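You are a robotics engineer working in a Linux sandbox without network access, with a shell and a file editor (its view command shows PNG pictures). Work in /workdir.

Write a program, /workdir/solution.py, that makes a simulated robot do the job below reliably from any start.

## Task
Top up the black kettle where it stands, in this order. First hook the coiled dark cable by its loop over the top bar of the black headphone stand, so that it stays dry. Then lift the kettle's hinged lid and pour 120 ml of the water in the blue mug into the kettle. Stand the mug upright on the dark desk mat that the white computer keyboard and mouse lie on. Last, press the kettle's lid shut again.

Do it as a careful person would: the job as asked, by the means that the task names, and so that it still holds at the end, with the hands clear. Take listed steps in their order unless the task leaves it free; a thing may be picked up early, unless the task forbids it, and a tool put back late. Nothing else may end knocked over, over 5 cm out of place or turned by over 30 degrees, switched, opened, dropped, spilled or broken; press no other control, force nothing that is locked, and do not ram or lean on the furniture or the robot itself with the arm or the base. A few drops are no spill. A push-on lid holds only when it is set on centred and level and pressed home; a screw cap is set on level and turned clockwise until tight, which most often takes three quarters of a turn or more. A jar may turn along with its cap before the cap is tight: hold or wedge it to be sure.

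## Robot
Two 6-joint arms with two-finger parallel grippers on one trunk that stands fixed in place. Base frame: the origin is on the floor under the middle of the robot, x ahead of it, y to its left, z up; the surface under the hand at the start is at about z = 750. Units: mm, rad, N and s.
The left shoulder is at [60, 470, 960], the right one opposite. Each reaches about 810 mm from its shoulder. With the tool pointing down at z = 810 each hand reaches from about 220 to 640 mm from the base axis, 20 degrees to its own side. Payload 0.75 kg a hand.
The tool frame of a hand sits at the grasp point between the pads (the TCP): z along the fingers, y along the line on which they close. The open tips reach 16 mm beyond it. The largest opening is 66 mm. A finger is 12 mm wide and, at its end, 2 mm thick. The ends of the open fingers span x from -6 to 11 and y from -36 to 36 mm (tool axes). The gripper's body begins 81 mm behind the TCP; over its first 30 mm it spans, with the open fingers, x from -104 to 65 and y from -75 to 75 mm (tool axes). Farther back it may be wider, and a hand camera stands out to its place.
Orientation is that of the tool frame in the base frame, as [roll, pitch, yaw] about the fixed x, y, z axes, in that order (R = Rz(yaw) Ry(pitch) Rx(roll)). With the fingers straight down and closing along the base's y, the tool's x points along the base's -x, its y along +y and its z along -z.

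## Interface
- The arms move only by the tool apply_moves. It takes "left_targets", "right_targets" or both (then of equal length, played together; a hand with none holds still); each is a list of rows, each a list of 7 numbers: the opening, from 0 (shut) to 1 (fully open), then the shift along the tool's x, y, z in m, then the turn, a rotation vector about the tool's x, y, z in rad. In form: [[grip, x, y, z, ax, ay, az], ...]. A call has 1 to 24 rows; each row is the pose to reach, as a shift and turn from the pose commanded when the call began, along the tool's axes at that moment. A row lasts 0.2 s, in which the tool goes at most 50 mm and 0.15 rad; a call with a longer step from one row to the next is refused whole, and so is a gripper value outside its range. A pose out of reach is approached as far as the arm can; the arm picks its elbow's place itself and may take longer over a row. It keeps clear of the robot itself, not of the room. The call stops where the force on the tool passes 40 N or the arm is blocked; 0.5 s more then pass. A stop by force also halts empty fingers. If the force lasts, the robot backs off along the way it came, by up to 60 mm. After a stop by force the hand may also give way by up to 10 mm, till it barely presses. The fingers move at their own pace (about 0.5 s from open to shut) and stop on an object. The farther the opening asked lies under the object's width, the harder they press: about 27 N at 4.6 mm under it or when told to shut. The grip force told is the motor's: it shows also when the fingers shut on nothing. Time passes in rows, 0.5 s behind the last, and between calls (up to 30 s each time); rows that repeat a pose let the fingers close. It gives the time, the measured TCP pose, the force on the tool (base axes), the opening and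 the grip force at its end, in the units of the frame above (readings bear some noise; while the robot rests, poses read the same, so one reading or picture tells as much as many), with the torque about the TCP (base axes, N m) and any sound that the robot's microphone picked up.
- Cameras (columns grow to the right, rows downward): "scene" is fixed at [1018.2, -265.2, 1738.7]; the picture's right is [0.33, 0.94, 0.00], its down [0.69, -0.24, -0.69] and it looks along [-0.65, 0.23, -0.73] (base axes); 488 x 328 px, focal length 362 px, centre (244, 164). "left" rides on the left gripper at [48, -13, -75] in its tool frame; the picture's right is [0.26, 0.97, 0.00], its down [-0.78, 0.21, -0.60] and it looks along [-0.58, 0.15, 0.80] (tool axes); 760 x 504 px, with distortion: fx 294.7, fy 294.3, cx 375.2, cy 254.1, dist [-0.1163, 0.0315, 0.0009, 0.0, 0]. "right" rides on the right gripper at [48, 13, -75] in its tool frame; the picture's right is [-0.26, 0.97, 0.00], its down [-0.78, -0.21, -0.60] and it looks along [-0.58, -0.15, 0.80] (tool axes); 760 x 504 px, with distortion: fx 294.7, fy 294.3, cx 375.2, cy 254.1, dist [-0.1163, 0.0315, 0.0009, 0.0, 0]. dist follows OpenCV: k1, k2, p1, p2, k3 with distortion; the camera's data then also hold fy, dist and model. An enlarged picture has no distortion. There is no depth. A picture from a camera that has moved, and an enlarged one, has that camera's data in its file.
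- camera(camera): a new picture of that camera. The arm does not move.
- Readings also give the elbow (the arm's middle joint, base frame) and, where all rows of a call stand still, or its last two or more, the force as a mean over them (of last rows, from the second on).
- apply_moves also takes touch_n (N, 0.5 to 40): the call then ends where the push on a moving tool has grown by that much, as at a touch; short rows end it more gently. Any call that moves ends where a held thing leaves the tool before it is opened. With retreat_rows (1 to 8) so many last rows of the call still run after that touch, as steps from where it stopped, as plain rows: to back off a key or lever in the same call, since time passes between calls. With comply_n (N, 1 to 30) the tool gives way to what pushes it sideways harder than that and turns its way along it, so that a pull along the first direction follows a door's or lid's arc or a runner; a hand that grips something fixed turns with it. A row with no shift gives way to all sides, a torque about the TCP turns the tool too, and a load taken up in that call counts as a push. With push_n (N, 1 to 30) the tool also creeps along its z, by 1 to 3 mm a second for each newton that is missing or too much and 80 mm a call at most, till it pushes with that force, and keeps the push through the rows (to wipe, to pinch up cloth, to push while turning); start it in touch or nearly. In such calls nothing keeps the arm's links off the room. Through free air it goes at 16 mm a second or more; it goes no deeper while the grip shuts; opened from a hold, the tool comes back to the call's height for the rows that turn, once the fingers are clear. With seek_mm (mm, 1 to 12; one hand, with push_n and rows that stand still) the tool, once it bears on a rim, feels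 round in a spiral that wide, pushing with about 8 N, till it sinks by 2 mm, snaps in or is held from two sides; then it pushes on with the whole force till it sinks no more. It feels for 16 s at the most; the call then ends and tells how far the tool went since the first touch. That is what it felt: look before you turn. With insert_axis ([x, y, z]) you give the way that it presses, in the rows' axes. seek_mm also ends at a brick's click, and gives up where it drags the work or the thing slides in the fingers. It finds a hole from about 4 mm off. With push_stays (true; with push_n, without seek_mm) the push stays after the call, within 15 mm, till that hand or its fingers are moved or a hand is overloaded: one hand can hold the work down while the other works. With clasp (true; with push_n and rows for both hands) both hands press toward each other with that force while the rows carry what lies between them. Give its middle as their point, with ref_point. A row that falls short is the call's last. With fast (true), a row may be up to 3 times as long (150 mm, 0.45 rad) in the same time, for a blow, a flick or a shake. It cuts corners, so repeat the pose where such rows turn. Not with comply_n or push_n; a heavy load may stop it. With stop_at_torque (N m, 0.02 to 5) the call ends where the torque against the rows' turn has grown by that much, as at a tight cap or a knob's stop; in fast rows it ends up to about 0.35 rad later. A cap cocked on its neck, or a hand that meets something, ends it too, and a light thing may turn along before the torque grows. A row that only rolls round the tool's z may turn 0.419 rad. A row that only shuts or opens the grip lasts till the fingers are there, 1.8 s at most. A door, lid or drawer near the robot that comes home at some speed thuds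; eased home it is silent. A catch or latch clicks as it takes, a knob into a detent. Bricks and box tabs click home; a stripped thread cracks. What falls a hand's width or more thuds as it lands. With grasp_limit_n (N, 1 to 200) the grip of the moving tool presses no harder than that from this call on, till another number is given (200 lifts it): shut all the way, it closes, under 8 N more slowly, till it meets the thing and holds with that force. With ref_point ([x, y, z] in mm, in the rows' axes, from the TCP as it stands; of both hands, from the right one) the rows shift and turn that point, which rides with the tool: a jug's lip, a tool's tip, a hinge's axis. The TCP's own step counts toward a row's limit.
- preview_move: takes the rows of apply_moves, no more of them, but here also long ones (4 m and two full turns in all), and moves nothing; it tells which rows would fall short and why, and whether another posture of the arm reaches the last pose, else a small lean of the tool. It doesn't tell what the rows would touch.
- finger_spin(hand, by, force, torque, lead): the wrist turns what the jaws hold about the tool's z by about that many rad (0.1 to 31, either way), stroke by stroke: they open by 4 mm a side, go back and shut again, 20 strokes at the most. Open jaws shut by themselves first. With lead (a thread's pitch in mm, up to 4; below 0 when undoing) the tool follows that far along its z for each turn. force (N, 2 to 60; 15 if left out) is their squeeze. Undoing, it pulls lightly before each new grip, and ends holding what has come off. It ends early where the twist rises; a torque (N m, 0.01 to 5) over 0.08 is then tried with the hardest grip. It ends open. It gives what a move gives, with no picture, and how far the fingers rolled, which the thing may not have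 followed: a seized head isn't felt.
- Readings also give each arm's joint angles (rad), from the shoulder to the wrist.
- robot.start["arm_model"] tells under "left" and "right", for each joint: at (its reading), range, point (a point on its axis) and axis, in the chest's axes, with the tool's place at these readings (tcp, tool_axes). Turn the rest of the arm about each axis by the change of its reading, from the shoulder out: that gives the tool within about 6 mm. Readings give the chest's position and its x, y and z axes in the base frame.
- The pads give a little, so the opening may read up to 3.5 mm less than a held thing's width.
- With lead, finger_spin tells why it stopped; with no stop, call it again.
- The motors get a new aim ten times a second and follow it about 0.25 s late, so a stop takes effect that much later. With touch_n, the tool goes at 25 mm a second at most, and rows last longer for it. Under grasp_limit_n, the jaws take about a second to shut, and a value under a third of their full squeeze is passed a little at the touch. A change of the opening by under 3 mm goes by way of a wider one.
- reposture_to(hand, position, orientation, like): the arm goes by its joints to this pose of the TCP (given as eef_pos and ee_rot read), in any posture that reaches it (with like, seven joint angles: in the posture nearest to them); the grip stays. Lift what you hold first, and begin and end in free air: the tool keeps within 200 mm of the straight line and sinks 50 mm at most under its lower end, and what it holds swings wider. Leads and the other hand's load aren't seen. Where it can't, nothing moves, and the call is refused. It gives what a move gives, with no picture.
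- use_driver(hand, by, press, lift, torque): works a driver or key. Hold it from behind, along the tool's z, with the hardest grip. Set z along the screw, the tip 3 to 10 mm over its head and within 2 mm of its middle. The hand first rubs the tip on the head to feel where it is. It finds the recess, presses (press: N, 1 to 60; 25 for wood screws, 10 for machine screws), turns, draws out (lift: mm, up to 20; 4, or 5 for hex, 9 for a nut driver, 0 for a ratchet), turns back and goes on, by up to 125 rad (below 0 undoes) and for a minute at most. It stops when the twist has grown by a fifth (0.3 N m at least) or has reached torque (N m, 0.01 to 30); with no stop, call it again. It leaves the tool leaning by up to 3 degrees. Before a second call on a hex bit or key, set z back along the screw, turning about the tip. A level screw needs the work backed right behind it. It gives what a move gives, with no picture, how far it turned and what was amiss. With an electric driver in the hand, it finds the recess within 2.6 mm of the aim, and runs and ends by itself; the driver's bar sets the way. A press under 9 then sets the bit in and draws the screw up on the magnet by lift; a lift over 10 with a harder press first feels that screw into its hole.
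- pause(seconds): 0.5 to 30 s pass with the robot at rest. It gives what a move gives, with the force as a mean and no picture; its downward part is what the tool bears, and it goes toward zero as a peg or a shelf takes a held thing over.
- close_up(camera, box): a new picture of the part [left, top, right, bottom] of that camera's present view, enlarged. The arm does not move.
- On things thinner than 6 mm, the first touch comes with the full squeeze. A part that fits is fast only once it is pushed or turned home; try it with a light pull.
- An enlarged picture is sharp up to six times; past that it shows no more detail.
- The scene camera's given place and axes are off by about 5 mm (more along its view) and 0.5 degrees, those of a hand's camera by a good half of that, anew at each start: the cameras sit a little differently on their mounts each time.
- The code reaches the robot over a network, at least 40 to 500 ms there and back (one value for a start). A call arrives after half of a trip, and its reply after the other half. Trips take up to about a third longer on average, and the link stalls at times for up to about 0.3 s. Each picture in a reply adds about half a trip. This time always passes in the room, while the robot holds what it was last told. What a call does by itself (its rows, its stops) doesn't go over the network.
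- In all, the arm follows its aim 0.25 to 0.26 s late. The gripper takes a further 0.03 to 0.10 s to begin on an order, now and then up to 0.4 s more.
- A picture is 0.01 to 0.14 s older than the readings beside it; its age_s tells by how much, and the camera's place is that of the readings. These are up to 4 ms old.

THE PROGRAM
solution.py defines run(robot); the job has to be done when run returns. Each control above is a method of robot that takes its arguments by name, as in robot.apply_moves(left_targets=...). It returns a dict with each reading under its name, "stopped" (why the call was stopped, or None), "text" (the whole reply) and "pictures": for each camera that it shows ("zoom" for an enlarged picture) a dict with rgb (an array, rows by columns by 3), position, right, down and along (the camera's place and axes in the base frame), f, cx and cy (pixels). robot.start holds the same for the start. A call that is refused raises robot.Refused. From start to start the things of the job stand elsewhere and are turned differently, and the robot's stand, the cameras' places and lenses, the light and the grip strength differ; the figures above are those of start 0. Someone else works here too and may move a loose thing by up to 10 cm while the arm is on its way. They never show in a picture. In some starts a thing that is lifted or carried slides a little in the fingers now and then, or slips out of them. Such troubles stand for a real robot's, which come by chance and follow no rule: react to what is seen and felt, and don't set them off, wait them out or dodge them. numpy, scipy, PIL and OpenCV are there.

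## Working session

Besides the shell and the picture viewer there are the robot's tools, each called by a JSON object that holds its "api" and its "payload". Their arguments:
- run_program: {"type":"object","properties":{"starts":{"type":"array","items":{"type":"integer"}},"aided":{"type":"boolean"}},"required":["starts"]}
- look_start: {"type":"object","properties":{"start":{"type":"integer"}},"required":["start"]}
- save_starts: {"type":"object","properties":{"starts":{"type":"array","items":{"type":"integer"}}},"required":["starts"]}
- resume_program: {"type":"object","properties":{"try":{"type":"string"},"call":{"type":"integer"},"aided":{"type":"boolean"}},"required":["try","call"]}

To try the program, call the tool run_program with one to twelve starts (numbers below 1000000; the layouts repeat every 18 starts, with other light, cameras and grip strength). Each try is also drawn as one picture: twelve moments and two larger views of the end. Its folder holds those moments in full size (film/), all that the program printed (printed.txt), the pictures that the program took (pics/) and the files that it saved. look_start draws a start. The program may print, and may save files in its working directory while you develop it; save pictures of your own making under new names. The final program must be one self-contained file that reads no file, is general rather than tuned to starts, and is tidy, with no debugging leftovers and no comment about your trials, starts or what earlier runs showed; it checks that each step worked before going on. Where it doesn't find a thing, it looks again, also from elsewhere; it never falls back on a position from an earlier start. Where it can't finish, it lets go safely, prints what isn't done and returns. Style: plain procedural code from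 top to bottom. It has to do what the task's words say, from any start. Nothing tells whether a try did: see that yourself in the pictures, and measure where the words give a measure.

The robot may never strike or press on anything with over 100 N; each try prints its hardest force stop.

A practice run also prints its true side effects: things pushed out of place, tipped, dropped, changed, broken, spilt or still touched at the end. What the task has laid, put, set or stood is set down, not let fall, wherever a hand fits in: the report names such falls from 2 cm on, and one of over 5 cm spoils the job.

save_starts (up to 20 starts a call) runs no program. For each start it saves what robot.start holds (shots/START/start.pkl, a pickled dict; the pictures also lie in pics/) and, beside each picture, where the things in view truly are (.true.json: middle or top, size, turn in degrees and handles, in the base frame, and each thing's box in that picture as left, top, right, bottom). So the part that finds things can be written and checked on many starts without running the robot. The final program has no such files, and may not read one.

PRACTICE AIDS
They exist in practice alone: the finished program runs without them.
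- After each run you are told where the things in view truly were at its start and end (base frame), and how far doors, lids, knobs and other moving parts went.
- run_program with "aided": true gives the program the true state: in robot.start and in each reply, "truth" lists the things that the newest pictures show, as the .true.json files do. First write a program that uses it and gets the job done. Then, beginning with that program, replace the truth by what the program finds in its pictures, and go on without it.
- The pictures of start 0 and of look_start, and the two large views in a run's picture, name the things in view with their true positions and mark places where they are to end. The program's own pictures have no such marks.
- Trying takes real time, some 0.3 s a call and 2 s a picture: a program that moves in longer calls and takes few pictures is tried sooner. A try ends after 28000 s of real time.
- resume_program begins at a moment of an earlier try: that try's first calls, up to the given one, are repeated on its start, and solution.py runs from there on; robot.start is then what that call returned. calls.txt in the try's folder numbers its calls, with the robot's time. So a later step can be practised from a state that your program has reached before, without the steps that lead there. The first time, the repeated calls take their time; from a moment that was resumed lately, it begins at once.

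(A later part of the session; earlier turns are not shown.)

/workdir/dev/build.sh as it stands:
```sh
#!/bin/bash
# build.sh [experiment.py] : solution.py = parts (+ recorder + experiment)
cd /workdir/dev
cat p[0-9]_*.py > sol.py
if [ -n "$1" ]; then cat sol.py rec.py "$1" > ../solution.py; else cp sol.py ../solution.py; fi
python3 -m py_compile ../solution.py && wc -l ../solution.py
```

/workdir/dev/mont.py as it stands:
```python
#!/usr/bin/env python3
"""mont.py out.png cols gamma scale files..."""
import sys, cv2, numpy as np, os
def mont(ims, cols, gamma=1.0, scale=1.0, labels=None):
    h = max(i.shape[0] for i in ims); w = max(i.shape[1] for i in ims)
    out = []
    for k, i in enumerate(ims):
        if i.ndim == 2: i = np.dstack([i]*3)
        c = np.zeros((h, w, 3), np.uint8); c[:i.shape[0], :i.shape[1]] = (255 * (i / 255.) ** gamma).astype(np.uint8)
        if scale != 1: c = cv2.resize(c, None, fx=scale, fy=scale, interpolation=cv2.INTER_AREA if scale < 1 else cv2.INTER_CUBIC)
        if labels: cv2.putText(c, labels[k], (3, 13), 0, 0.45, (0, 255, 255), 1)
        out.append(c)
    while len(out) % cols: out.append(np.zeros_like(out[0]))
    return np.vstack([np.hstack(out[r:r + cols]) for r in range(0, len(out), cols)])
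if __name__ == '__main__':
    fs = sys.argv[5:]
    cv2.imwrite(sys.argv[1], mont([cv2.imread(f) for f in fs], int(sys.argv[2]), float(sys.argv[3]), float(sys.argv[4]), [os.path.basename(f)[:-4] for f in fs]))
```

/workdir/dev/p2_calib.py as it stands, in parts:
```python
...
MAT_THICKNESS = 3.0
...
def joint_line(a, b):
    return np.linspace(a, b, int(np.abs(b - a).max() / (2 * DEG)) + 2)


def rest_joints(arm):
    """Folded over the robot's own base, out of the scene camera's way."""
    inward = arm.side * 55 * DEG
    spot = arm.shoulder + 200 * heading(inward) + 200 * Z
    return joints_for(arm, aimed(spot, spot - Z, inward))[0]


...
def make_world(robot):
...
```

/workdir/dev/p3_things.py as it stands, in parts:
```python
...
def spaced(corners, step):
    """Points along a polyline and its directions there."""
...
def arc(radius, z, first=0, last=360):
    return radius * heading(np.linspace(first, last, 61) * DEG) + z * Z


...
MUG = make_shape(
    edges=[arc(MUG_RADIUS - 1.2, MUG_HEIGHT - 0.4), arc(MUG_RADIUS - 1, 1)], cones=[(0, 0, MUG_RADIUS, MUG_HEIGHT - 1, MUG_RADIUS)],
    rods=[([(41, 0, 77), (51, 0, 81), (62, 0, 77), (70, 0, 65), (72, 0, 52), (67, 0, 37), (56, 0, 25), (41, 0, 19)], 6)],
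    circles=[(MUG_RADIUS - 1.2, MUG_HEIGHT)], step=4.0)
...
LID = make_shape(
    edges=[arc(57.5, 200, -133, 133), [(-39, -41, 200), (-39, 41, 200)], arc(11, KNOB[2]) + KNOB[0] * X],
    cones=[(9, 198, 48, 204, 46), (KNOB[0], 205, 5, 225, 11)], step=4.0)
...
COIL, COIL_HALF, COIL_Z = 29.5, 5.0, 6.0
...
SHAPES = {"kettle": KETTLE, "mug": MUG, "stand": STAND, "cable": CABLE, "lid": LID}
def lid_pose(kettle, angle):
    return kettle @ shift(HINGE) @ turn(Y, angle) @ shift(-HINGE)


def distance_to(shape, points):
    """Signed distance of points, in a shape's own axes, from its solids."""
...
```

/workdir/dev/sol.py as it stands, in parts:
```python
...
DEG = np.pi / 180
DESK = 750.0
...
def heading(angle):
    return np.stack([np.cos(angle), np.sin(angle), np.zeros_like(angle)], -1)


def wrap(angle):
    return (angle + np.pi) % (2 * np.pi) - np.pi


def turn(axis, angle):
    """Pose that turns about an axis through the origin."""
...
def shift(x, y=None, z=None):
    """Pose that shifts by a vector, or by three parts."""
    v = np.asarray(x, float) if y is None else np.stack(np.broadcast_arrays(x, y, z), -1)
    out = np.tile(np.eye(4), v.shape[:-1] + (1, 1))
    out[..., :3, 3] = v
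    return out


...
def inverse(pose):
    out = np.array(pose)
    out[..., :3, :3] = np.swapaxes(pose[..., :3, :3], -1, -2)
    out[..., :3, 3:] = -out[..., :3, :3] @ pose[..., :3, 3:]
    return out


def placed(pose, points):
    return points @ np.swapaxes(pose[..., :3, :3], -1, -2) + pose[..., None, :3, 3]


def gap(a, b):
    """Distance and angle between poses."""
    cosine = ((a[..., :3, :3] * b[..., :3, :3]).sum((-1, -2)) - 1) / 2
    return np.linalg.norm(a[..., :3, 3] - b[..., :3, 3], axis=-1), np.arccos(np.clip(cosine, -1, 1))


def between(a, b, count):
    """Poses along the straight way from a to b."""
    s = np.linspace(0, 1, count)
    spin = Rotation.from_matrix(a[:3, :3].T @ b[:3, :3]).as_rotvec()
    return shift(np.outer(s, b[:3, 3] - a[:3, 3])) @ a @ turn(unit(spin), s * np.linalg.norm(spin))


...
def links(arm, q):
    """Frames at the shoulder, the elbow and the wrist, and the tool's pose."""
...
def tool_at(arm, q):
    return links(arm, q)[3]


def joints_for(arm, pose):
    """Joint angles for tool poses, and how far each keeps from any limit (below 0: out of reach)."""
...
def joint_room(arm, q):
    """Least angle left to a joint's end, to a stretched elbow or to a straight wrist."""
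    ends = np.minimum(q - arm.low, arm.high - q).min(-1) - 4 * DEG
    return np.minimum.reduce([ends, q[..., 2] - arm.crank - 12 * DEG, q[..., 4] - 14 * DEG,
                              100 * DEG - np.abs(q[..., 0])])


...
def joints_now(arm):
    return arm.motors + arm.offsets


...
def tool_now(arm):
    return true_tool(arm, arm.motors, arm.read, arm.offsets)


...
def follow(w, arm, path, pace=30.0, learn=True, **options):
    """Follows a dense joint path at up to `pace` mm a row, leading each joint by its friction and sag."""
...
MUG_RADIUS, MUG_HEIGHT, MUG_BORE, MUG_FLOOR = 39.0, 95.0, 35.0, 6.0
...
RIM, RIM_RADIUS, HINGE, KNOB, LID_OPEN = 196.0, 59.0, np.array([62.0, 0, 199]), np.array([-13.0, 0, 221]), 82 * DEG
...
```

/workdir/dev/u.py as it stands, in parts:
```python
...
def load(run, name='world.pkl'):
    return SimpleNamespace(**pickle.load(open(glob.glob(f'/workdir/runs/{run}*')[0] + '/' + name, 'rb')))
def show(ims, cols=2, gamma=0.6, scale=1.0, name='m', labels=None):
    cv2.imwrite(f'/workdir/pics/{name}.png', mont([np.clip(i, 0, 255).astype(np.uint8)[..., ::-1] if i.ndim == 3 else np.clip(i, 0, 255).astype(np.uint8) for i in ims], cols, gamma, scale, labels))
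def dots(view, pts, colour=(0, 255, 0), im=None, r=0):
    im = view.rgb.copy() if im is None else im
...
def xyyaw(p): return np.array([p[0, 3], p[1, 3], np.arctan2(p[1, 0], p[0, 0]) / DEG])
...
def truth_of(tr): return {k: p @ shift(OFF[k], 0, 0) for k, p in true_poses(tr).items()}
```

View /workdir/pics/m.png

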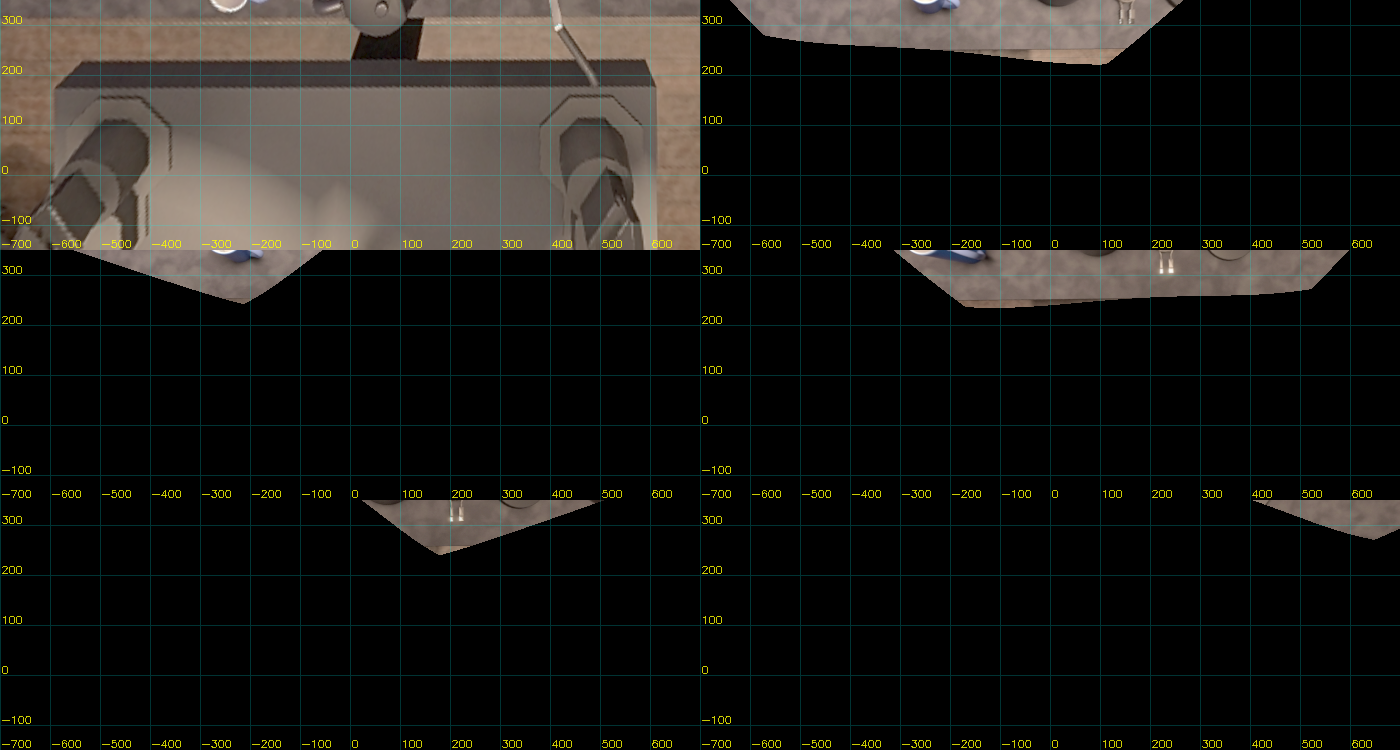

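```bash
cd /workdir/dev; cat > p4_plan.py <<'E'
# ---------------------------------------------------------------- keeping clear
# Arms and what they hold are sets of balls: rows of x, y, z and radius.

FINGER = np.array([(x, 1.2 - 0.075 * z + r, z, r) for z in (14, 9, 2, -8, -21, -37, -56) for r in [3.5 - 0.157 * z]
                   for x in np.linspace(0.33 * z - 10.3 + r, 15.5 - 0.47 * z - r, 3)])
PALM = np.array([(x, y, -83, 16) for x in (-11, 16) for y in (-61, -37, -12, 12, 37, 61)]
                + [(50, y, -80, 19) for y in (-18, 18)] + [(-5, 0, z, 41) for z in (-120, -160, -200)]
                + [(-85, y, z, 27) for y in (-10, 10) for z in (-108, -128)] + [(-50, 0, -135, 28)], float)
LOADS = {"mug": np.array([(0, 0, z, 40) for z in (35, 55, 68)] + [(*p, 9) for p in spaced(arc(32, 88), 16)[0]]
                         + [(*p, 9) for p in spaced(arc(32, 8), 16)[0]] + [(*a, 8) for a, _, _ in MUG.rods]),
         "cable": np.array([(*p, 6) for p in spaced(arc(COIL, COIL_Z), 9)[0]]
                           + [(x, y, 6, 7) for x in (44, 56, 68, 80) for y in (-12, 12)])}
PLATFORM = np.array([182, 842])   # the front and the top of the robot's stand


def finger_balls(width):
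    one = FINGER + [0, width / 2, 0, 0]
    return np.vstack([one, one * [1, -1, 1, 1]])


def carried(pose, balls):
    at = placed(pose, balls[:, :3])
    return np.concatenate([at, np.broadcast_to(balls[:, 3:], at.shape[:-1] + (1,))], -1)


def arm_balls(arm, q):
    """Balls of the hand's body, the forearm and the upper arm."""
    shoulder, elbow, _, tool = links(arm, q)
    return np.concatenate([carried(tool, PALM), carried(elbow, np.array([(0, 0, z, 38.0) for z in range(0, 300, 45)])),
                           carried(shoulder, np.array([(0, 0, z, 42.0) for z in (170, 235)]))], -2)


def obstacles(w, lid=None):
    """The things in the room by name, as (shape, pose)."""
    held = [arm.load.name for arm in w.arms.values() if arm.load]
    found = {name: (SHAPES[name], pose) for name, pose in w.things.items() if name not in held}
    if "kettle" in found:
        found["lid"] = (LID, lid_pose(w.things["kettle"], w.lid if lid is None else lid))
    return found


def room_left(w, arm, balls, skip=()):
    """Least distance, over the last but one axis, of balls from everything that isn't skipped."""
    at, radius = balls[..., :3], balls[..., 3]
    over = np.stack([at[..., 0] - PLATFORM[0], at[..., 2] - PLATFORM[1]], -1)
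    free = np.minimum(np.linalg.norm(over.clip(min=0), axis=-1), np.hypot(at[..., 0] + 60, at[..., 1]) - 90)
    if "desk" not in skip:
        free = np.minimum(free, at[..., 2] - DESK)
    if w.mat is not None:
        free = np.minimum(free, np.maximum(w.mat.free - (at - w.mat.edge) @ w.mat.inward, at[..., 2] - DESK - 45))
    for other in w.arms.values():
        free = np.minimum(free, np.linalg.norm(at - other.shoulder + 30 * Z, axis=-1) - 85)
        if other is not arm:
            middle = placed(tool_now(other), np.array([[0, 0, -30.0], [-20, 0, -120]]))
            free = np.minimum(free, (np.linalg.norm(at[..., None, :] - middle, axis=-1) - [75, 110]).min(-1))
    for name, (shape, pose) in obstacles(w).items():
        if name not in skip:
            local = placed(inverse(pose), at)
            near = np.linalg.norm(local - shape.middle, axis=-1) < shape.size + radius + 50
            free[near] = np.minimum(free[near], distance_to(shape, local[near]))
    return np.minimum((free - radius).min(-1), 50)


def clearance(w, arm, q, width=None, touched=(), load=None, skip=()):
    """Room around the arm; the fingers and the load may meet what is `touched`, and nothing minds what is skipped."""
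    tool, load = tool_at(arm, q), load or arm.load
    front = carried(tool, finger_balls(arm.opening if width is None else width))
    if load:
        front = np.concatenate([front, carried(tool @ load.pose, LOADS[load.name])], -2)
        skip = (*skip, load.name)
    return np.minimum(room_left(w, arm, front, (*touched, *skip)), room_left(w, arm, arm_balls(arm, q), skip))


def joint_path(arm, poses):
    """Joint angles along rows of poses, and the least room that each row leaves the joints (below 0: no way)."""
    q, room = joints_for(arm, poses)
    jump = np.abs(np.diff(q, axis=-2)).max((-1, -2))
    return q, np.where(jump < 1.0, room.min(-1), -1)


def route(w, arm, goal, margin=25.0):
    """A joint path through free air to a goal: straight if that is clear, else by two random trees."""
    start = joints_now(arm)
    ends = np.array([start, goal])
    end_room, end_joints = clearance(w, arm, ends), joint_room(arm, ends)

    def clear(path):
        away = np.abs(path[:, None] - ends).max(-1)
        return ((clearance(w, arm, path) >= np.minimum(margin, (end_room - 1 + 40 * away).min(1))).all()
                and (joint_room(arm, path) >= np.minimum(0, (end_joints - 0.01 + 0.1 * away).min(1))).all())
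    if clear(joint_line(start, goal)):
        return joint_line(start, goal)
    random, trees = np.random.default_rng(0), [[(start, None)], [(goal, None)]]

    def nearest(tree, q):
        return min(tree, key=lambda node: np.abs((node[0] - q) * [3, 3, 2, 1, 1, 0.5]).sum())
    for count in range(1500):
        ours, theirs = trees[count % 2], trees[1 - count % 2]
        aim = start + random.random() * (goal - start) + random.normal(size=6) * [0.4, 0.5, 0.5, 0.6, 0.6, 0.6]
        node = nearest(ours, aim)
        q = node[0] + (aim - node[0]) * min(1, random.uniform(0.1, 0.6) / np.abs(aim - node[0]).max())
        if not clear(joint_line(node[0], q)):
            continue
        ours.append((q, node))
        meeting = nearest(theirs, q)
        if clear(joint_line(q, meeting[0])):
            way = []
            for node in (ours[-1], meeting)[::1 - 2 * (count % 2)]:
                way.reverse()
                while node:
                    way.append(node[0])
                    node = node[1]
            path, at = [], 0
            while at < len(way) - 1:
                ahead = next(k for k in range(len(way) - 1, at, -1) if k == at + 1 or clear(joint_line(way[at], way[k])))
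                path.append(joint_line(way[at], way[ahead]))
                at = ahead
            return np.vstack(path)
    return None


def travel(w, arm, goal, pace=45.0):
    """Goes through free air to a joint goal; tells whether it got there."""
    path = route(w, arm, goal)
    if path is None:
        path = route(w, arm, goal, 12.0)
    return path is not None and not follow(w, arm, path, pace)


def glide(w, arm, poses, pace=15.0, **options):
    """Takes the tool along straight lines through poses; tells why it didn't get there, if so."""
    poses = [tool_now(arm), *np.reshape(poses, (-1, 4, 4))]
    dense = np.vstack([between(a, b, int(max(np.multiply(gap(a, b), (0.2, 30)))) + 2)[1:] for a, b in zip(poses, poses[1:])])
    q, room = joints_for(arm, dense)
    if room.min() < -3.5 * DEG or np.abs(np.diff(np.vstack([joints_now(arm), q]), axis=0)).max() > 0.7:
        return "out of reach"
    return follow(w, arm, q, pace, **options)


E
python3 - <<'E'
import re
s=open('/workdir/dev/p3_things.py').read()
s=s.replace('''    return SimpleNamespace(
        points=np.vstack([p for p, _ in lines]), ways=np.vstack([d for _, d in lines]), cones=cones, circles=circles,
        tubes=np.vstack(tubes + [np.zeros((0, 8))]),
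''','''    points, tubes = np.vstack([p for p, _ in lines]), np.vstack(tubes + [np.zeros((0, 8))])
    extent = np.vstack([points, tubes[:, :3]])
    middle = (extent.min(0) + extent.max(0)) / 2
    return SimpleNamespace(
        points=points, ways=np.vstack([d for _, d in lines]), cones=cones, circles=circles, tubes=tubes,
        middle=middle, size=np.linalg.norm(extent - middle, axis=1).max() + 25,
''')
open('/workdir/dev/p3_things.py','w').write(s)
E
./build.sh; cat > lay.py <<'E'
from u import *
def layout(n):
    start = pickle.load(open(f'/workdir/shots/{n}/start.pkl', 'rb'))
    tr = {}
    for f in glob.glob(f'/workdir/shots/{n}/pics/*.true.json'):
        for t in json.load(open(f))['things']: tr[t['name'] + (' top' if 'top' in t else '')] = t
    w = make_world(SimpleNamespace(start=start))
    w.things = truth_of(tr)
    if 'desk mat' in tr:
        c = tr['desk mat']['centre']
        w.mat = SimpleNamespace(edge=np.array(c) - 163 * heading(-1 * DEG), inward=heading(-1 * DEG), free=185)
    for arm in w.arms.values():
        arm.motors = rest_joints(arm); arm.read = tool_at(arm, arm.motors)
    w.truth = tr
    return w
if __name__ == '__main__':
    for n in range(18):
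        w = layout(n)
        print(n, {k: xyyaw(p).round().astype(int).tolist() for k, p in w.things.items()}, w.mat and w.mat.edge[0].round())
E
python3 lay.py
```

```text
959 ../solution.py
0 {'kettle': [434, -72, 104], 'mug': [378, 247, -116], 'cable': [401, -242, -179], 'stand': [407, -400, -145]} 553.0
1 {'kettle': [420, -90, -90], 'mug': [384, 203, 38], 'cable': [280, -262, -126], 'stand': [433, -468, 94]} 503.0
2 {'kettle': [365, -36, -64], 'mug': [363, 153, 88], 'cable': [327, -385, 87], 'stand': [478, -449, 99]} 553.0
3 {'kettle': [381, -22, -2], 'mug': [430, 185, 62], 'cable': [359, -231, 4], 'stand': [469, -383, 93]} 553.0
4 {'kettle': [420, -40, -90], 'mug': [331, 307, -88], 'cable': [285, -113, -168], 'stand': [319, -400, 118]} 503.0
5 {'kettle': [415, 6, 177], 'mug': [359, 192, -38], 'cable': [280, -208, -72], 'stand': [452, -312, 88]} 553.0
6 {'kettle': [375, 10, -169], 'mug': [344, 384, 94], 'cable': [308, -163, -141], 'stand': [434, -202, -180]} 503.0
7 {'kettle': [443, 1, 174], 'mug': [313, 223, 0], 'cable': [323, -196, -49], 'stand': [484, -252, -180]} 553.0
8 {'kettle': [470, -40, -90], 'mug': [438, 163, -131], 'cable': [289, -224, 74], 'stand': [367, -383, -56]} 553.0
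9 {'kettle': [370, 41, -79], 'mug': [336, 346, 29], 'cable': [267, -208, 165], 'stand': [403, -263, -179]} 503.0
10 {'kettle': [352, -31, 159], 'mug': [317, 177, 143], 'cable': [235, -214, -54], 'stand': [434, -302, -180]} 503.0
11 {'kettle': [339, -104, -122], 'mug': [279, 87, 55], 'cable': [243, -421, 78], 'stand': [405, -464, 70]} 503.0
12 {'kettle': [307, -60, 45], 'mug': [424, 193, -160], 'cable': [234, -278, -4], 'stand': [411, -467, 66]} 503.0
13 {'kettle': [352, 9, -20], 'mug': [289, 272, 9], 'cable': [307, -235, 97], 'stand': [472, -352, -180]} 553.0
14 {'kettle': [393, 36, -172], 'mug': [320, 334, 31], 'cable': [244, -151, -48], 'stand': [411, -357, 133]} 503.0
15 {'kettle': [420, 10, -90], 'mug': [362, 255, -107], 'cable': [279, -36, -128], 'stand': [364, -269, -53]} 503.0
16 {'kettle': [365, 72, -167], 'mug': [368, 349, -28], 'cable': [236, -159, -76], 'stand': [434, -252, -180]} 503.0
17 {'kettle': [354, -54, 106], 'mug': [369, 311, 71], 'cable': [323, -258, 167], 'stand': [426, -394, 80]} 503.0
```

```bash
cd /workdir/dev; cat > p5_cable.py <<'E'
# ---------------------------------------------------------------- the cable

def grid(*axes):
    """All combinations of angles given in degrees."""
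    return [part.ravel() * DEG for part in np.meshgrid(*axes, indexing="ij")]


def ranked(worth, count):
    """Indices of the best few that are possible at all."""
    best = np.argsort(-worth)[:count]
    return best[np.isfinite(worth[best])]


def ease(room, enough):
    """A cost for too little room: 0 with enough of it, -1 with none, and impossible below that."""
    return np.where(room > 0, -(1 - np.minimum(room / enough, 1)) ** 2, -np.inf)


COIL_OPENING, COIL_RELEASE = 38.0, 22.0
THREAD = np.array([(98, 0, 288), (82, 0, 281), (66, 0, 272), (52, 0, 264), (34, 0, 262), (18, 0, 258)], float)


def cable_grasps():
    """Tool poses in the cable's axes with one finger inside the coil and the tips just over the desk."""
    around, tilt, flip = grid(np.arange(45, 316, 15), (-42, -35, -25, -12, 0, 12, 25, 35, 42), (0, 180))
    poses = (shift(COIL * heading(around)) @ turn(Z, around - np.pi / 2) @ turn(Y, np.pi + tilt) @ turn(Z, flip)
             @ shift(-1.5, 0, -11))
    lowest = placed(poses, np.array([[-5.0, 0, 16], [8, 0, 16]]))[..., 2].min(-1)
    return shift(0, 0, 1.0 - lowest) @ poses


def threadings(stand):
    """Rows of the cable's poses that take its loop over the tip of the bar, and the cost of each row."""
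    face, spin, lean, skew = grid((-90, 90), np.arange(0, 360, 20), (0, 12, 24), (-24, -12, 0, 12, 24))
    facing = turn(Z, skew) @ turn(Y, face - lean) @ turn(Z, spin) @ shift(0, 0, -COIL_Z)
    askew = np.hypot(lean - 12 * DEG, skew) / (30 * DEG)
    return stand @ shift(THREAD) @ facing[:, None], -0.5 * askew ** 2 - 0.1 * (1 + facing[:, 2, 0]) ** 2


def hangings(w, arm, holds, count):
    """For poses of the cable in the hand: the best worth of hanging it, and the tool's poses for that."""
    rows, liking = threadings(w.things["stand"])
    poses = rows @ inverse(holds)[:, None, None]
    leave = poses[:, :, -1:] @ shift(0, 0, np.array([-15.0, -35, -60]))
    q, room = joint_path(arm, np.concatenate([poses, leave], 2))
    worth = liking + ease(room, 15 * DEG)
    best = np.full(len(holds), -np.inf), np.zeros((len(holds), len(THREAD), 4, 4))
    for k, hold in enumerate(holds):
        tried = ranked(worth[k], count)
        if len(tried):
            way, load = q[k, tried], SimpleNamespace(name="cable", pose=hold)
            total = (worth[k, tried] + ease(clearance(w, arm, way, touched=["stand"], load=load).min(-1) - 5, 20)
                     + ease(clearance(w, arm, way[:, :len(THREAD)], 10, load=load).min(-1) - 1, 7)
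                     + ease(room_left(w, arm, carried(tool_at(arm, way[:, len(THREAD) - 1:]), finger_balls(COIL_RELEASE)),
                                      ["cable"]).min(-1), 5))
            best[0][k], best[1][k] = total.max(), poses[k, tried[total.argmax()]]
    return best


def plan_cable(w, arm):
    """The grasp, in the cable's axes, that is best for both taking it up and hanging it."""
    grasps = cable_grasps()
    q, room = joint_path(arm, shift(0, 0, np.array([[0.0], [30], [70]])) @ w.things["cable"] @ grasps[:, None, None][:, :, 0])
    return grasps, q, room
E
python3 - <<'E'
s=open('/workdir/dev/p5_cable.py').read()
s=s[:s.index('    grasps = cable_grasps()\n')]+'''    grasps = cable_grasps()
    q, room = joint_path(arm, shift(0, 0, np.array([0.0, 30, 70])) @ w.things["cable"] @ grasps[:, None])
    fingers = carried(tool_at(arm, q), finger_balls(COIL_OPENING))
    worth = (ease(room, 12 * DEG) + ease(room_left(w, arm, arm_balls(arm, q)).min(-1) - 4, 20)
             + ease(room_left(w, arm, fingers, ["cable", "desk"]).min(-1) - 3, 15))
    tried = ranked(worth, 150)
    if not len(tried):
        return None
    total = worth[tried] + hangings(w, arm, inverse(grasps[tried]), 40)[0]
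    print(len(tried), np.isfinite(total).sum(), total.max(), worth[tried][total.argmax()])
    return grasps[tried[total.argmax()]] if np.isfinite(total.max()) else None


'''
open('/workdir/dev/p5_cable.py','w').write(s)
E
./build.sh; cat > t9.py <<'E'
from lay import *
for n in range(18):
    w = layout(n); arm = w.arms['right']; t = time.time()
    g = plan_cable(w, arm)
    if g is None: print(n, 'NONE'); continue
    worth, poses = hangings(w, arm, inverse(g)[None], 300)
    P = poses[0]; c = inverse(w.things['stand']) @ P[-1] @ inverse(g)
    print(n, round(time.time() - t, 1), 'grasp az', round(np.arctan2(g[1,3], g[0,3]) / DEG), 'tool x,z', g[2, [0, 2]], 'hang', worth, 'tool z', P[-1][:3, 2], 'ring axis', c[:3, 2], 'plugs', c[:3, 0], joints_for(arm, P[-1])[0] / DEG)
E
python3 t9.py
```

```text
1033 ../solution.py
150 115 -0.18032918709014617 -0.07024567639422803
0 8.9 grasp az 100 tool x,z [-0.57 -0.82] hang [-0.11] tool z [ 0.33  0.64 -0.7 ] ring axis [0.96 0.2  0.21] plugs [ 0.26 -0.29 -0.92] [-19.3   -7.32 121.    49.81  68.33 105.35]
143 132 -0.11098235690981662 -0.0
1 6.9 grasp az 123 tool x,z [-0.67 -0.74] hang [-0.11] tool z [ 0.68 -0.66  0.31] ring axis [0.96 0.2  0.21] plugs [ 0.2   0.04 -0.98] [  36.29   14.09  140.66 -106.29  102.22  107.87]
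150 119 -0.0871525433064323 -0.00012060598644483829
2 7.3 grasp az 132 tool x,z [-0.67 -0.74] hang [-0.09] tool z [ 0.32 -0.51 -0.8 ] ring axis [0.96 0.2  0.21] plugs [ 0.29 -0.6  -0.75] [ 23.76   0.35 106.79 -38.88  71.38 -69.6 ]
150 89 -0.08032279025850686 -0.0
3 7.0 grasp az 87 tool x,z [-0.67 -0.74] hang [-0.08] tool z [ 0.32 -0.53 -0.79] ring axis [0.96 0.2  0.21] plugs [ 0.2   0.04 -0.98] [ 34.51   5.95 100.72 -38.91  78.91 -52.88]
54 50 -0.2246711980438601 -0.11030996644600914
4 2.6 grasp az 55 tool x,z [-0.57 -0.82] hang [-0.11] tool z [ 0.63 -0.38 -0.68] ring axis [0.96 0.2  0.21] plugs [ 0.12  0.38 -0.92] [ 58.6  -30.3  141.92 -49.47  75.04 -39.94]
150 86 -0.08032279025850625 -0.0
5 7.2 grasp az 87 tool x,z [-0.67 -0.74] hang [-0.08] tool z [ 0.27 -0.55 -0.79] ring axis [0.96 0.2  0.21] plugs [ 0.2   0.04 -0.98] [ 43.76  14.3   89.17 -36.08  89.82 -43.86]
98 57 -0.2701417724809669 -0.04190424543714814
6 4.7 grasp az -140 tool x,z [-0.57 -0.82] hang [-0.23] tool z [ 0.91 -0.39  0.16] ring axis [ 0.89 -0.19  0.41] plugs [ 0.44  0.56 -0.7 ] [ 65.55  28.99 104.7  -97.32  95.61 151.86]
150 88 -0.08338098621123216 -0.0
7 6.9 grasp az 117 tool x,z [-0.67 -0.74] hang [-0.08] tool z [ 0.56  0.18 -0.81] ring axis [0.96 0.2  0.21] plugs [ 0.26 -0.29 -0.92] [  27.58   -4.    111.1    -9.64   37.46 -156.  ]
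150 73 -0.27007961877251907 -0.0
8 7.1 grasp az -33 tool x,z [-0.67 -0.74] hang [-0.27] tool z [ 0.87 -0.31 -0.38] ring axis [-0.96 -0.2  -0.21] plugs [ 0.17 -0.97  0.17] [ 45.74 -23.66 152.59 -86.37  57.22 -19.76]
121 64 -0.18799192204249865 -0.09987014227488546
9 5.6 grasp az 57 tool x,z [-0.67 -0.74] hang [-0.09] tool z [ 0.56  0.19 -0.81] ring axis [0.96 0.2  0.21] plugs [ 0.02  0.66 -0.75] [  33.27  -18.01  125.18  -13.92   38.31 -148.84]
78 52 -0.21594059205381064 -0.014278442389630462
10 3.6 grasp az 63 tool x,z [-0.67 -0.74] hang [-0.2] tool z [ 0.74 -0.65  0.17] ring axis [ 1. -0.  0.] plugs [ 0.   -0.87 -0.5 ] [  56.6    28.02  119.65  -88.97  102.48 -134.14]
99 44 -0.2673337853372195 -0.13068302956444142
11 4.6 grasp az -72 tool x,z [-0.67 -0.74] hang [-0.14] tool z [ 0.73  0.54 -0.41] ring axis [-0.96  0.2  -0.21] plugs [ 0.2  -0.04 -0.98] [-24.05 -19.63 147.44  86.33  52.62  27.47]
94 54 -0.2425655624178335 -0.0
12 4.6 grasp az -31 tool x,z [ 0.57 -0.82] hang [-0.24] tool z [ 0.37 -0.92 -0.15] ring axis [0.98 0.21 0.  ] plugs [-0.18  0.85 -0.5 ] [  38.59   16.6   120.39  -72.06   94.78 -143.39]
150 97 -0.08249049966827635 -0.0
13 7.1 grasp az -117 tool x,z [-0.67 -0.74] hang [-0.08] tool z [ 0.56 -0.18 -0.81] ring axis [ 0.96 -0.2   0.21] plugs [ 0.26  0.29 -0.92] [  33.78   -2.5   109.37  -34.81   54.07 -120.76]
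121 103 -0.10523218254443183 -0.0
14 5.9 grasp az 138 tool x,z [-0.67 -0.74] hang [-0.11] tool z [ 0.93 -0.13  0.35] ring axis [0.96 0.2  0.21] plugs [ 0.26 -0.29 -0.92] [  45.97   10.03  155.13 -129.64  101.12  125.76]
21 18 -0.781332064754164 -0.614116179841839
15 1.2 grasp az -170 tool x,z [-0.57 -0.82] hang [-0.17] tool z [0.03 0.98 0.19] ring axis [ 0.96 -0.2   0.21] plugs [ 0.29  0.6  -0.75] [ -5.14  12.72 133.01  93.33 101.04 -95.32]
101 68 -0.16633957651866535 -0.01558830529612664
16 4.6 grasp az -177 tool x,z [-0.67 -0.74] hang [-0.15] tool z [ 0.56 -0.18 -0.81] ring axis [ 0.96 -0.2   0.21] plugs [ 0.24  0.96 -0.17] [  50.15    4.42  100.92  -37.29   64.62 -107.04]
150 47 -0.13428901731048717 -0.0004115894349154763
17 7.1 grasp az -87 tool x,z [-0.67 -0.74] hang [-0.13] tool z [ 0.67  0.64 -0.38] ring axis [-0.96  0.2  -0.21] plugs [ 0.12 -0.38 -0.92] [ -8.84 -14.84 145.42  96.07  47.35  17.42]
```

```bash
cd /workdir/dev; cat > p6_lid.py <<'E'
# ---------------------------------------------------------------- the lid

KNOB_OPENING = 48.0


def swings(w, arm, first, last):
    """The best way to take the knob from one angle of the lid to another: its worth and (around, tilt, tilt at the end)."""
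    around, tilt, slip = grid(np.arange(0, 360, 15), np.arange(-60, 61, 12), np.arange(-60, 61, 15))
    keep = np.abs(tilt + slip) < 65 * DEG
    choices = np.column_stack([around, tilt, tilt + slip])[keep]
    angles = np.linspace(first, last, 6)
    poses = knob_poses(w.things["kettle"], choices, angles)
    back = shift(0, 0, np.array([-25.0, -50]))
    q, room = joint_path(arm, np.concatenate([poses[:, :1] @ back[::-1], poses, poses[:, -1:] @ back], 1))
    askew = np.abs(np.sin(choices[:, 0]))
    worth = ease(room, 15 * DEG) - 0.25 * askew ** 2 - 0.3 * (choices[:, 1:] ** 2).sum(1) - 0.2 * slip[keep] ** 2
    tried = ranked(worth, 150)
    if not len(tried):
        return -np.inf, None
    total, known = worth[tried], w.lid
    for column, w.lid in enumerate(np.r_[first, first, angles, last, last]):
        total = (total + ease(clearance(w, arm, q[tried, column], KNOB_OPENING, touched=["lid"]) - 3, 15) / 4)
    w.lid = known
    return total.max(), choices[tried[total.argmax()]]


def knob_poses(kettle, choices, angles):
    """Tool poses that hold the knob at each angle of the lid, while it swivels between the pads."""
    share = (angles - angles[0]) / (angles[-1] - angles[0])
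    tilt = choices[..., 1:2] + (choices[..., 2:] - choices[..., 1:2]) * share
    return lid_pose(kettle, angles) @ shift(KNOB) @ turn(Z, choices[..., :1]) @ turn(Y, np.pi + tilt) @ shift(-1.5, 0, -7)


E
cat > p7_mug.py <<'E'
# ---------------------------------------------------------------- the mug

RIM_OPENING, RIM_DEPTH = 34.0, 24.0
WALL = (MUG_RADIUS + MUG_BORE) / 2
POUR_TILTS = np.array([0, 15, 30, 45, 58, 70, 78]) * DEG


def rim_grasps(around, tilt, flip):
    """Tool poses in the mug's axes that pinch its wall."""
    return (shift(WALL * heading(around) + (MUG_HEIGHT - RIM_DEPTH / 2) * Z) @ turn(Z, around - np.pi / 2) @ turn(Y, np.pi + tilt)
            @ turn(Z, flip) @ shift(-1.5, 0, RIM_DEPTH / 2 / np.cos(tilt * 0.7) - 16))


def pouring(kettle, toward, lip, tilts):
    """The mug's poses as it tips toward a bearing, over the lip that lies at an angle from its handle."""
    toward, lip = np.asarray(toward)[..., None], np.asarray(lip)[..., None]
    before = np.interp(tilts, np.array([0, 40, 80]) * DEG, (40, 20, 26))
    above = np.interp(tilts, np.array([0, 30, 45, 60, 80]) * DEG, (112, 84, 58, 41, 27))
    return (shift(kettle[:3, 3] + RIM * Z) @ turn(Z, toward) @ shift(-before, 0, above) @ turn(Y, tilts)
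            @ shift(-MUG_BORE - 2, 0, -MUG_HEIGHT) @ turn(Z, -lip))


def pourings(w, arm, holds, count):
    """For poses of the mug in the hand: the best worth of pouring from it, and the bearing and the lip for that."""
    toward, aside = grid(np.arange(0, 360, 15), np.arange(-75, 76, 15))
    tools = inverse(holds)
    lips = np.arctan2(tools[:, 1, 3], tools[:, 0, 3])[:, None] + np.pi + aside
    q, room = joint_path(arm, pouring(w.things["kettle"], toward, lips, POUR_TILTS) @ tools[:, None, None])
    worth = ease(room, 12 * DEG) - 0.3 * aside ** 2 + ease(np.abs(wrap(lips)) - 50 * DEG, 20 * DEG)
    best = np.full(len(holds), -np.inf), np.zeros((len(holds), 2))
    for k, hold in enumerate(holds):
        tried = ranked(worth[k], count)
        if len(tried):
            load = SimpleNamespace(name="mug", pose=hold)
            total = (worth[k, tried] + ease(clearance(w, arm, q[k, tried], 5, touched=["kettle"], load=load).min(-1) - 6, 25)
                     + ease(clearance(w, arm, q[k, tried], 5, load=load).min(-1) - 2, 8))
            best[0][k], best[1][k] = total.max(), (toward[tried[total.argmax()]], lips[k, tried[total.argmax()]])
    return best


def settings(w, arm, holds):
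    """For poses of the mug in the hand: the best worth of standing it on the mat, and its pose there."""
    along = np.cross(Z, w.mat.inward)
    middle = w.mat.edge + w.mat.inward * min(w.mat.free / 2, 85)
    spots = middle + np.outer((arm.shoulder - middle) @ along + np.arange(-320, 161, 40), along)
    spots[:, 2] = DESK + MAT_THICKNESS
    rows = (shift(spots)[:, None] @ turn(Z, np.arange(0, 360, 15) * DEG)).reshape(-1, 4, 4)
    poses = rows @ inverse(holds)[:, None]
    q, room = joint_path(arm, np.stack([shift(0, 0, 70) @ poses, poses, shift(0, 0, 55) @ poses], 2))
    around = room_left(w, arm, carried(rows, LOADS["mug"]), ["desk", "mug"])
    worth = ease(room, 20 * DEG) + ease(around - 8, 25)
    best = np.full(len(holds), -np.inf), np.zeros((len(holds), 4, 4))
    for k in range(len(holds)):
        tried = ranked(worth[k], 25)
        if len(tried):
            total = worth[k, tried] + ease(room_left(w, arm, arm_balls(arm, q[k, tried]), ["mug"]).min(-1) - 8, 25)
            best[0][k], best[1][k] = total.max(), rows[tried[total.argmax()]]
    return best


def plan_mug(w, arm, tilts=(-60, -45, -30, -15, 0, 15, 30, 45, 60)):
    """The grasp, in the mug's axes, that is best for taking it up, pouring and setting it down."""
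    around, tilt, flip = grid(np.arange(40, 321, 20), tilts, (0, 180))
    grasps = rim_grasps(around, tilt, flip)
    q, room = joint_path(arm, shift(0, 0, np.array([0.0, 45, 90])) @ w.things["mug"] @ grasps[:, None])
    worth = (ease(room, 12 * DEG) + ease(clearance(w, arm, q, RIM_OPENING, touched=["mug"]).min(-1) - 4, 20)
             - 0.3 * tilt ** 2 + 0.15 * grasps[:, 2, 0])
    tried = ranked(worth, 60)
    if not len(tried):
        return None
    total = worth[tried] + pourings(w, arm, inverse(grasps[tried]), 40)[0] + settings(w, arm, inverse(grasps[tried]))[0]
    print(len(tried), np.isfinite(total).sum(), total.max(), worth[tried][total.argmax()])
    return grasps[tried[total.argmax()]] if np.isfinite(total.max()) else None


E
./build.sh; cat > t10.py <<'E'
from lay import *
for n in range(18):
    w = layout(n); t = time.time()
    out = []
    for arm in w.arms.values():
        for a, b in ((0, LID_OPEN),):
            s, c = swings(w, arm, a, b); out.append((arm.hand, round(s, 2), None if c is None else np.round(c / DEG).tolist()))
    print(n, 'lid', out, round(time.time() - t, 1))
    w.lid = LID_OPEN; arm = w.arms['left']; t = time.time()
    g = plan_mug(w, arm)
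    if g is None: print(n, 'NONE'); continue
    worth, c = pourings(w, arm, inverse(g)[None], 200)
    s, p = settings(w, arm, inverse(g)[None])
    print('    ', round(time.time() - t, 1), 'grasp az', round(np.arctan2(g[1,3], g[0,3]) / DEG), 'tool x,z', g[2, [0, 2]], 'pour', worth, c[0] / DEG, 'set', s, xyyaw(p[0]))
E
python3 t10.py
```

```text
1141 ../solution.py
0 lid [('left', np.float64(-0.18), [180.0, -36.0, -21.0]), ('right', np.float64(-0.63), [285.0, -24.0, -54.0])] 0.2
60 0 -inf 0.018261180929775328
0 NONE
1 lid [('left', -inf, None), ('right', np.float64(-0.1), [180.0, -12.0, 18.0])] 0.2
60 0 -inf 0.018261180929775328
1 NONE
2 lid [('left', -inf, None), ('right', np.float64(-0.03), [0.0, 12.0, -3.0])] 0.1
60 36 -0.26133556330517077 -0.007449946743192756
     0.8 grasp az 96 tool x,z [ 0.5  -0.87] pour [-0.25] [ 15.   290.56] set [-0.] [ 644.36  619.82 -150.  ]
3 lid [('left', np.float64(-1.09), [270.0, -48.0, -63.0]), ('right', np.float64(-0.67), [75.0, -12.0, -57.0])] 0.1
60 0 -inf 0.018261180929775328
3 NONE
4 lid [('left', -inf, None), ('right', np.float64(-0.03), [0.0, 12.0, 12.0])] 0.1
60 4 -0.9212812059905069 -0.007246703342411315
     0.4 grasp az -56 tool x,z [ 0.5  -0.87] pour [-0.91] [210.    79.44] set [-0.] [ 593.5   620.71 -105.  ]
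5 lid [('left', np.float64(-0.09), [0.0, 24.0, 9.0]), ('right', np.float64(-0.12), [195.0, -24.0, -9.0])] 0.3
60 0 -inf 0.018261180929775328
5 NONE
6 lid [('left', np.float64(-0.22), [150.0, -12.0, 18.0]), ('right', np.float64(-0.21), [210.0, -24.0, -24.0])] 0.4
60 0 -inf 0.018261180929775328
6 NONE
7 lid [('left', np.float64(-0.09), [345.0, 24.0, 9.0]), ('right', np.float64(-0.11), [15.0, 24.0, 9.0])] 0.2
60 0 -inf 0.018261180929775328
7 NONE
8 lid [('left', -inf, None), ('right', np.float64(-0.08), [0.0, 24.0, 9.0])] 0.1
60 0 -inf 0.018261180929775328
8 NONE
9 lid [('left', -inf, None), ('right', np.float64(-0.11), [180.0, -24.0, 6.0])] 0.2
60 24 -0.6280222278394427 -0.007246703342411315
     1.4 grasp az -56 tool x,z [ 0.5  -0.87] pour [-0.62] [225.    94.44] set [-0.] [ 592.63  620.73 -105.  ]
10 lid [('left', np.float64(-0.2), [150.0, -24.0, -24.0]), ('right', np.float64(-0.21), [0.0, 0.0, -30.0])] 0.2
60 0 -inf 0.018261180929775328
10 NONE
11 lid [('left', -inf, None), ('right', np.float64(-0.16), [165.0, 0.0, 30.0])] 0.1
60 0 -inf 0.018261180929775328
11 NONE
12 lid [('left', np.float64(-0.09), [15.0, 24.0, 9.0]), ('right', -inf, None)] 0.2
60 0 -inf 0.018261180929775328
12 NONE
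13 lid [('left', -inf, None), ('right', np.float64(-0.39), [60.0, -24.0, -39.0])] 0.2
60 13 -0.9564178311733035 0.018261180929775293
     1.3 grasp az 36 tool x,z [ 0.26 -0.97] pour [-0.97] [ 60.   276.24] set [-0.] [ 642.61  619.85 -150.  ]
14 lid [('left', np.float64(-0.1), [180.0, -12.0, 18.0]), ('right', np.float64(-0.18), [210.0, -24.0, -24.0])] 0.3
60 0 -inf 0.018261180929775328
14 NONE
15 lid [('left', -inf, None), ('right', np.float64(-0.11), [180.0, -24.0, 6.0])] 0.1
60 5 -0.9245994418347661 -0.007246703342411315
     0.7 grasp az 64 tool x,z [ 0.5  -0.87] pour [-0.92] [210.   199.44] set [-0.] [585.65 220.79  45.  ]
16 lid [('left', np.float64(-0.13), [195.0, 12.0, 27.0]), ('right', np.float64(-0.28), [225.0, -24.0, -24.0])] 0.2
60 4 -1.0194020851244292 -0.007246703342411315
     1.8 grasp az 144 tool x,z [ 0.5  -0.87] pour [-1.01] [135.   279.44] set [-0.] [592.63 620.73 -60.  ]
17 lid [('left', np.float64(-0.2), [345.0, 24.0, 9.0]), ('right', np.float64(-0.61), [285.0, -24.0, -54.0])] 0.2
60 0 -inf 0.018261180929775328
17 NONE
```

```bash
cd /workdir/dev; cat > t11.py <<'E'
from lay import *
tilts = (-70, -60, -50, -40, -30, -15, 0, 15, 30, 40, 50, 60, 70)
print('       ', tilts)
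for n in range(18):
    w = layout(n); w.lid = LID_OPEN; arm = w.arms['left']
    around, tilt, flip = grid(np.arange(40, 321, 20), tilts, (0, 180))
    grasps = rim_grasps(around, tilt, flip)
    q, room = joint_path(arm, shift(0, 0, np.array([0.0, 45, 90])) @ w.things["mug"] @ grasps[:, None])
    pick = ease(room, 12 * DEG) + ease(clearance(w, arm, q, RIM_OPENING, touched=["mug"]).min(-1) - 4, 20)
    ok = np.isfinite(pick)
    tot = np.full(len(pick), -np.inf); ch = np.zeros((len(pick), 2))
    a, b = pourings(w, arm, inverse(grasps[ok]), 30)
    tot[ok] = pick[ok] + a + settings(w, arm, inverse(grasps[ok]))[0]; ch[ok] = b
    up = np.round(np.arcsin(grasps[:, 2, 0]) / DEG)
    k = tot.argmax()
    print(n, round(np.linalg.norm((w.things['kettle'][:3, 3] - arm.shoulder)[:2])), np.array([tot[up == t].max() for t in tilts]), 'toward', ch[k, 0] / DEG, 'aside', round(wrap(ch[k, 1] - np.pi - np.arctan2(grasps[k, 1, 3], grasps[k, 0, 3])) / DEG))
E
python3 t11.py
```

```text
        (-70, -60, -50, -40, -30, -15, 0, 15, 30, 40, 50, 60, 70)
0 658 [-inf -inf -inf -inf -inf -inf -inf -inf -inf -inf -inf -inf -inf] toward 0.0 aside 144
1 665 [-0.13 -0.06 -0.03 -0.23  -inf  -inf  -inf  -inf  -inf -0.46 -0.23 -0.11 -1.11] toward 210.0 aside 0
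2 591 [-0.05 -0.03 -0.03 -0.04 -0.1  -0.44  -inf -0.91 -0.25 -0.11 -0.03 -0.03 -1.06] toward 239.99999999999997 aside 0
3 587 [-0.13 -0.14 -0.18 -0.25 -0.53  -inf  -inf  -inf -0.96  -inf -0.66 -0.14 -1.11] toward 285.0 aside 15
4 625 [-0.08 -0.11 -0.03 -0.08 -0.31  -inf  -inf  -inf -0.91 -0.56 -0.23 -0.11 -1.15] toward 210.0 aside 0
5 584 [-0.37 -0.98  -inf  -inf  -inf  -inf  -inf  -inf  -inf  -inf  -inf -1.07 -1.71] toward 210.0 aside 45
6 557 [-0.38 -0.6  -1.25  -inf  -inf  -inf  -inf  -inf  -inf  -inf -0.77 -0.63 -1.23] toward 225.0 aside 60
7 606 [-0.75  -inf  -inf  -inf  -inf  -inf  -inf  -inf  -inf  -inf  -inf  -inf -1.72] toward 225.0 aside 60
8 654 [-0.17 -0.08 -0.03 -0.24  -inf  -inf  -inf  -inf  -inf -0.73 -0.3  -0.13 -1.14] toward 210.0 aside 0
9 529 [-0.05 -0.05 -0.03 -0.07 -0.1  -0.23  -inf -0.79 -0.26 -0.16 -0.03 -0.04 -1.07] toward 345.0 aside 0
10 580 [-0.7   -inf  -inf  -inf  -inf  -inf  -inf  -inf  -inf  -inf  -inf  -inf -1.73] toward 210.0 aside 60
11 638 [-0.74 -0.3  -0.17 -0.36 -0.87  -inf  -inf  -inf  -inf  -inf -0.9  -0.24 -1.18] toward 195.0 aside 0
12 585 [-0.91 -2.96 -1.38  -inf  -inf  -inf  -inf  -inf  -inf  -inf  -inf -0.51 -1.64] toward 75.0 aside 15
13 546 [-0.12 -0.05 -0.04 -0.03 -0.14 -0.31  -inf -0.97 -0.9  -0.41 -0.07 -0.06 -1.08] toward 45.0 aside 0
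14 547 [-0.56 -0.69 -1.36  -inf  -inf  -inf  -inf  -inf  -inf  -inf -1.04 -0.76 -1.31] toward 225.0 aside 45
15 584 [-0.12 -0.11 -0.06 -0.08 -0.21 -0.95  -inf  -inf -0.91 -0.71 -0.12 -0.12 -1.09] toward 210.0 aside 15
16 501 [-0.34 -0.6  -0.86  -inf  -inf  -inf  -inf  -inf -1.01 -0.72 -0.23 -0.14 -1.06] toward 165.0 aside 0
17 601 [-inf -inf -inf -inf -inf -inf -inf -inf -inf -inf -inf -inf -inf] toward 0.0 aside 144
```

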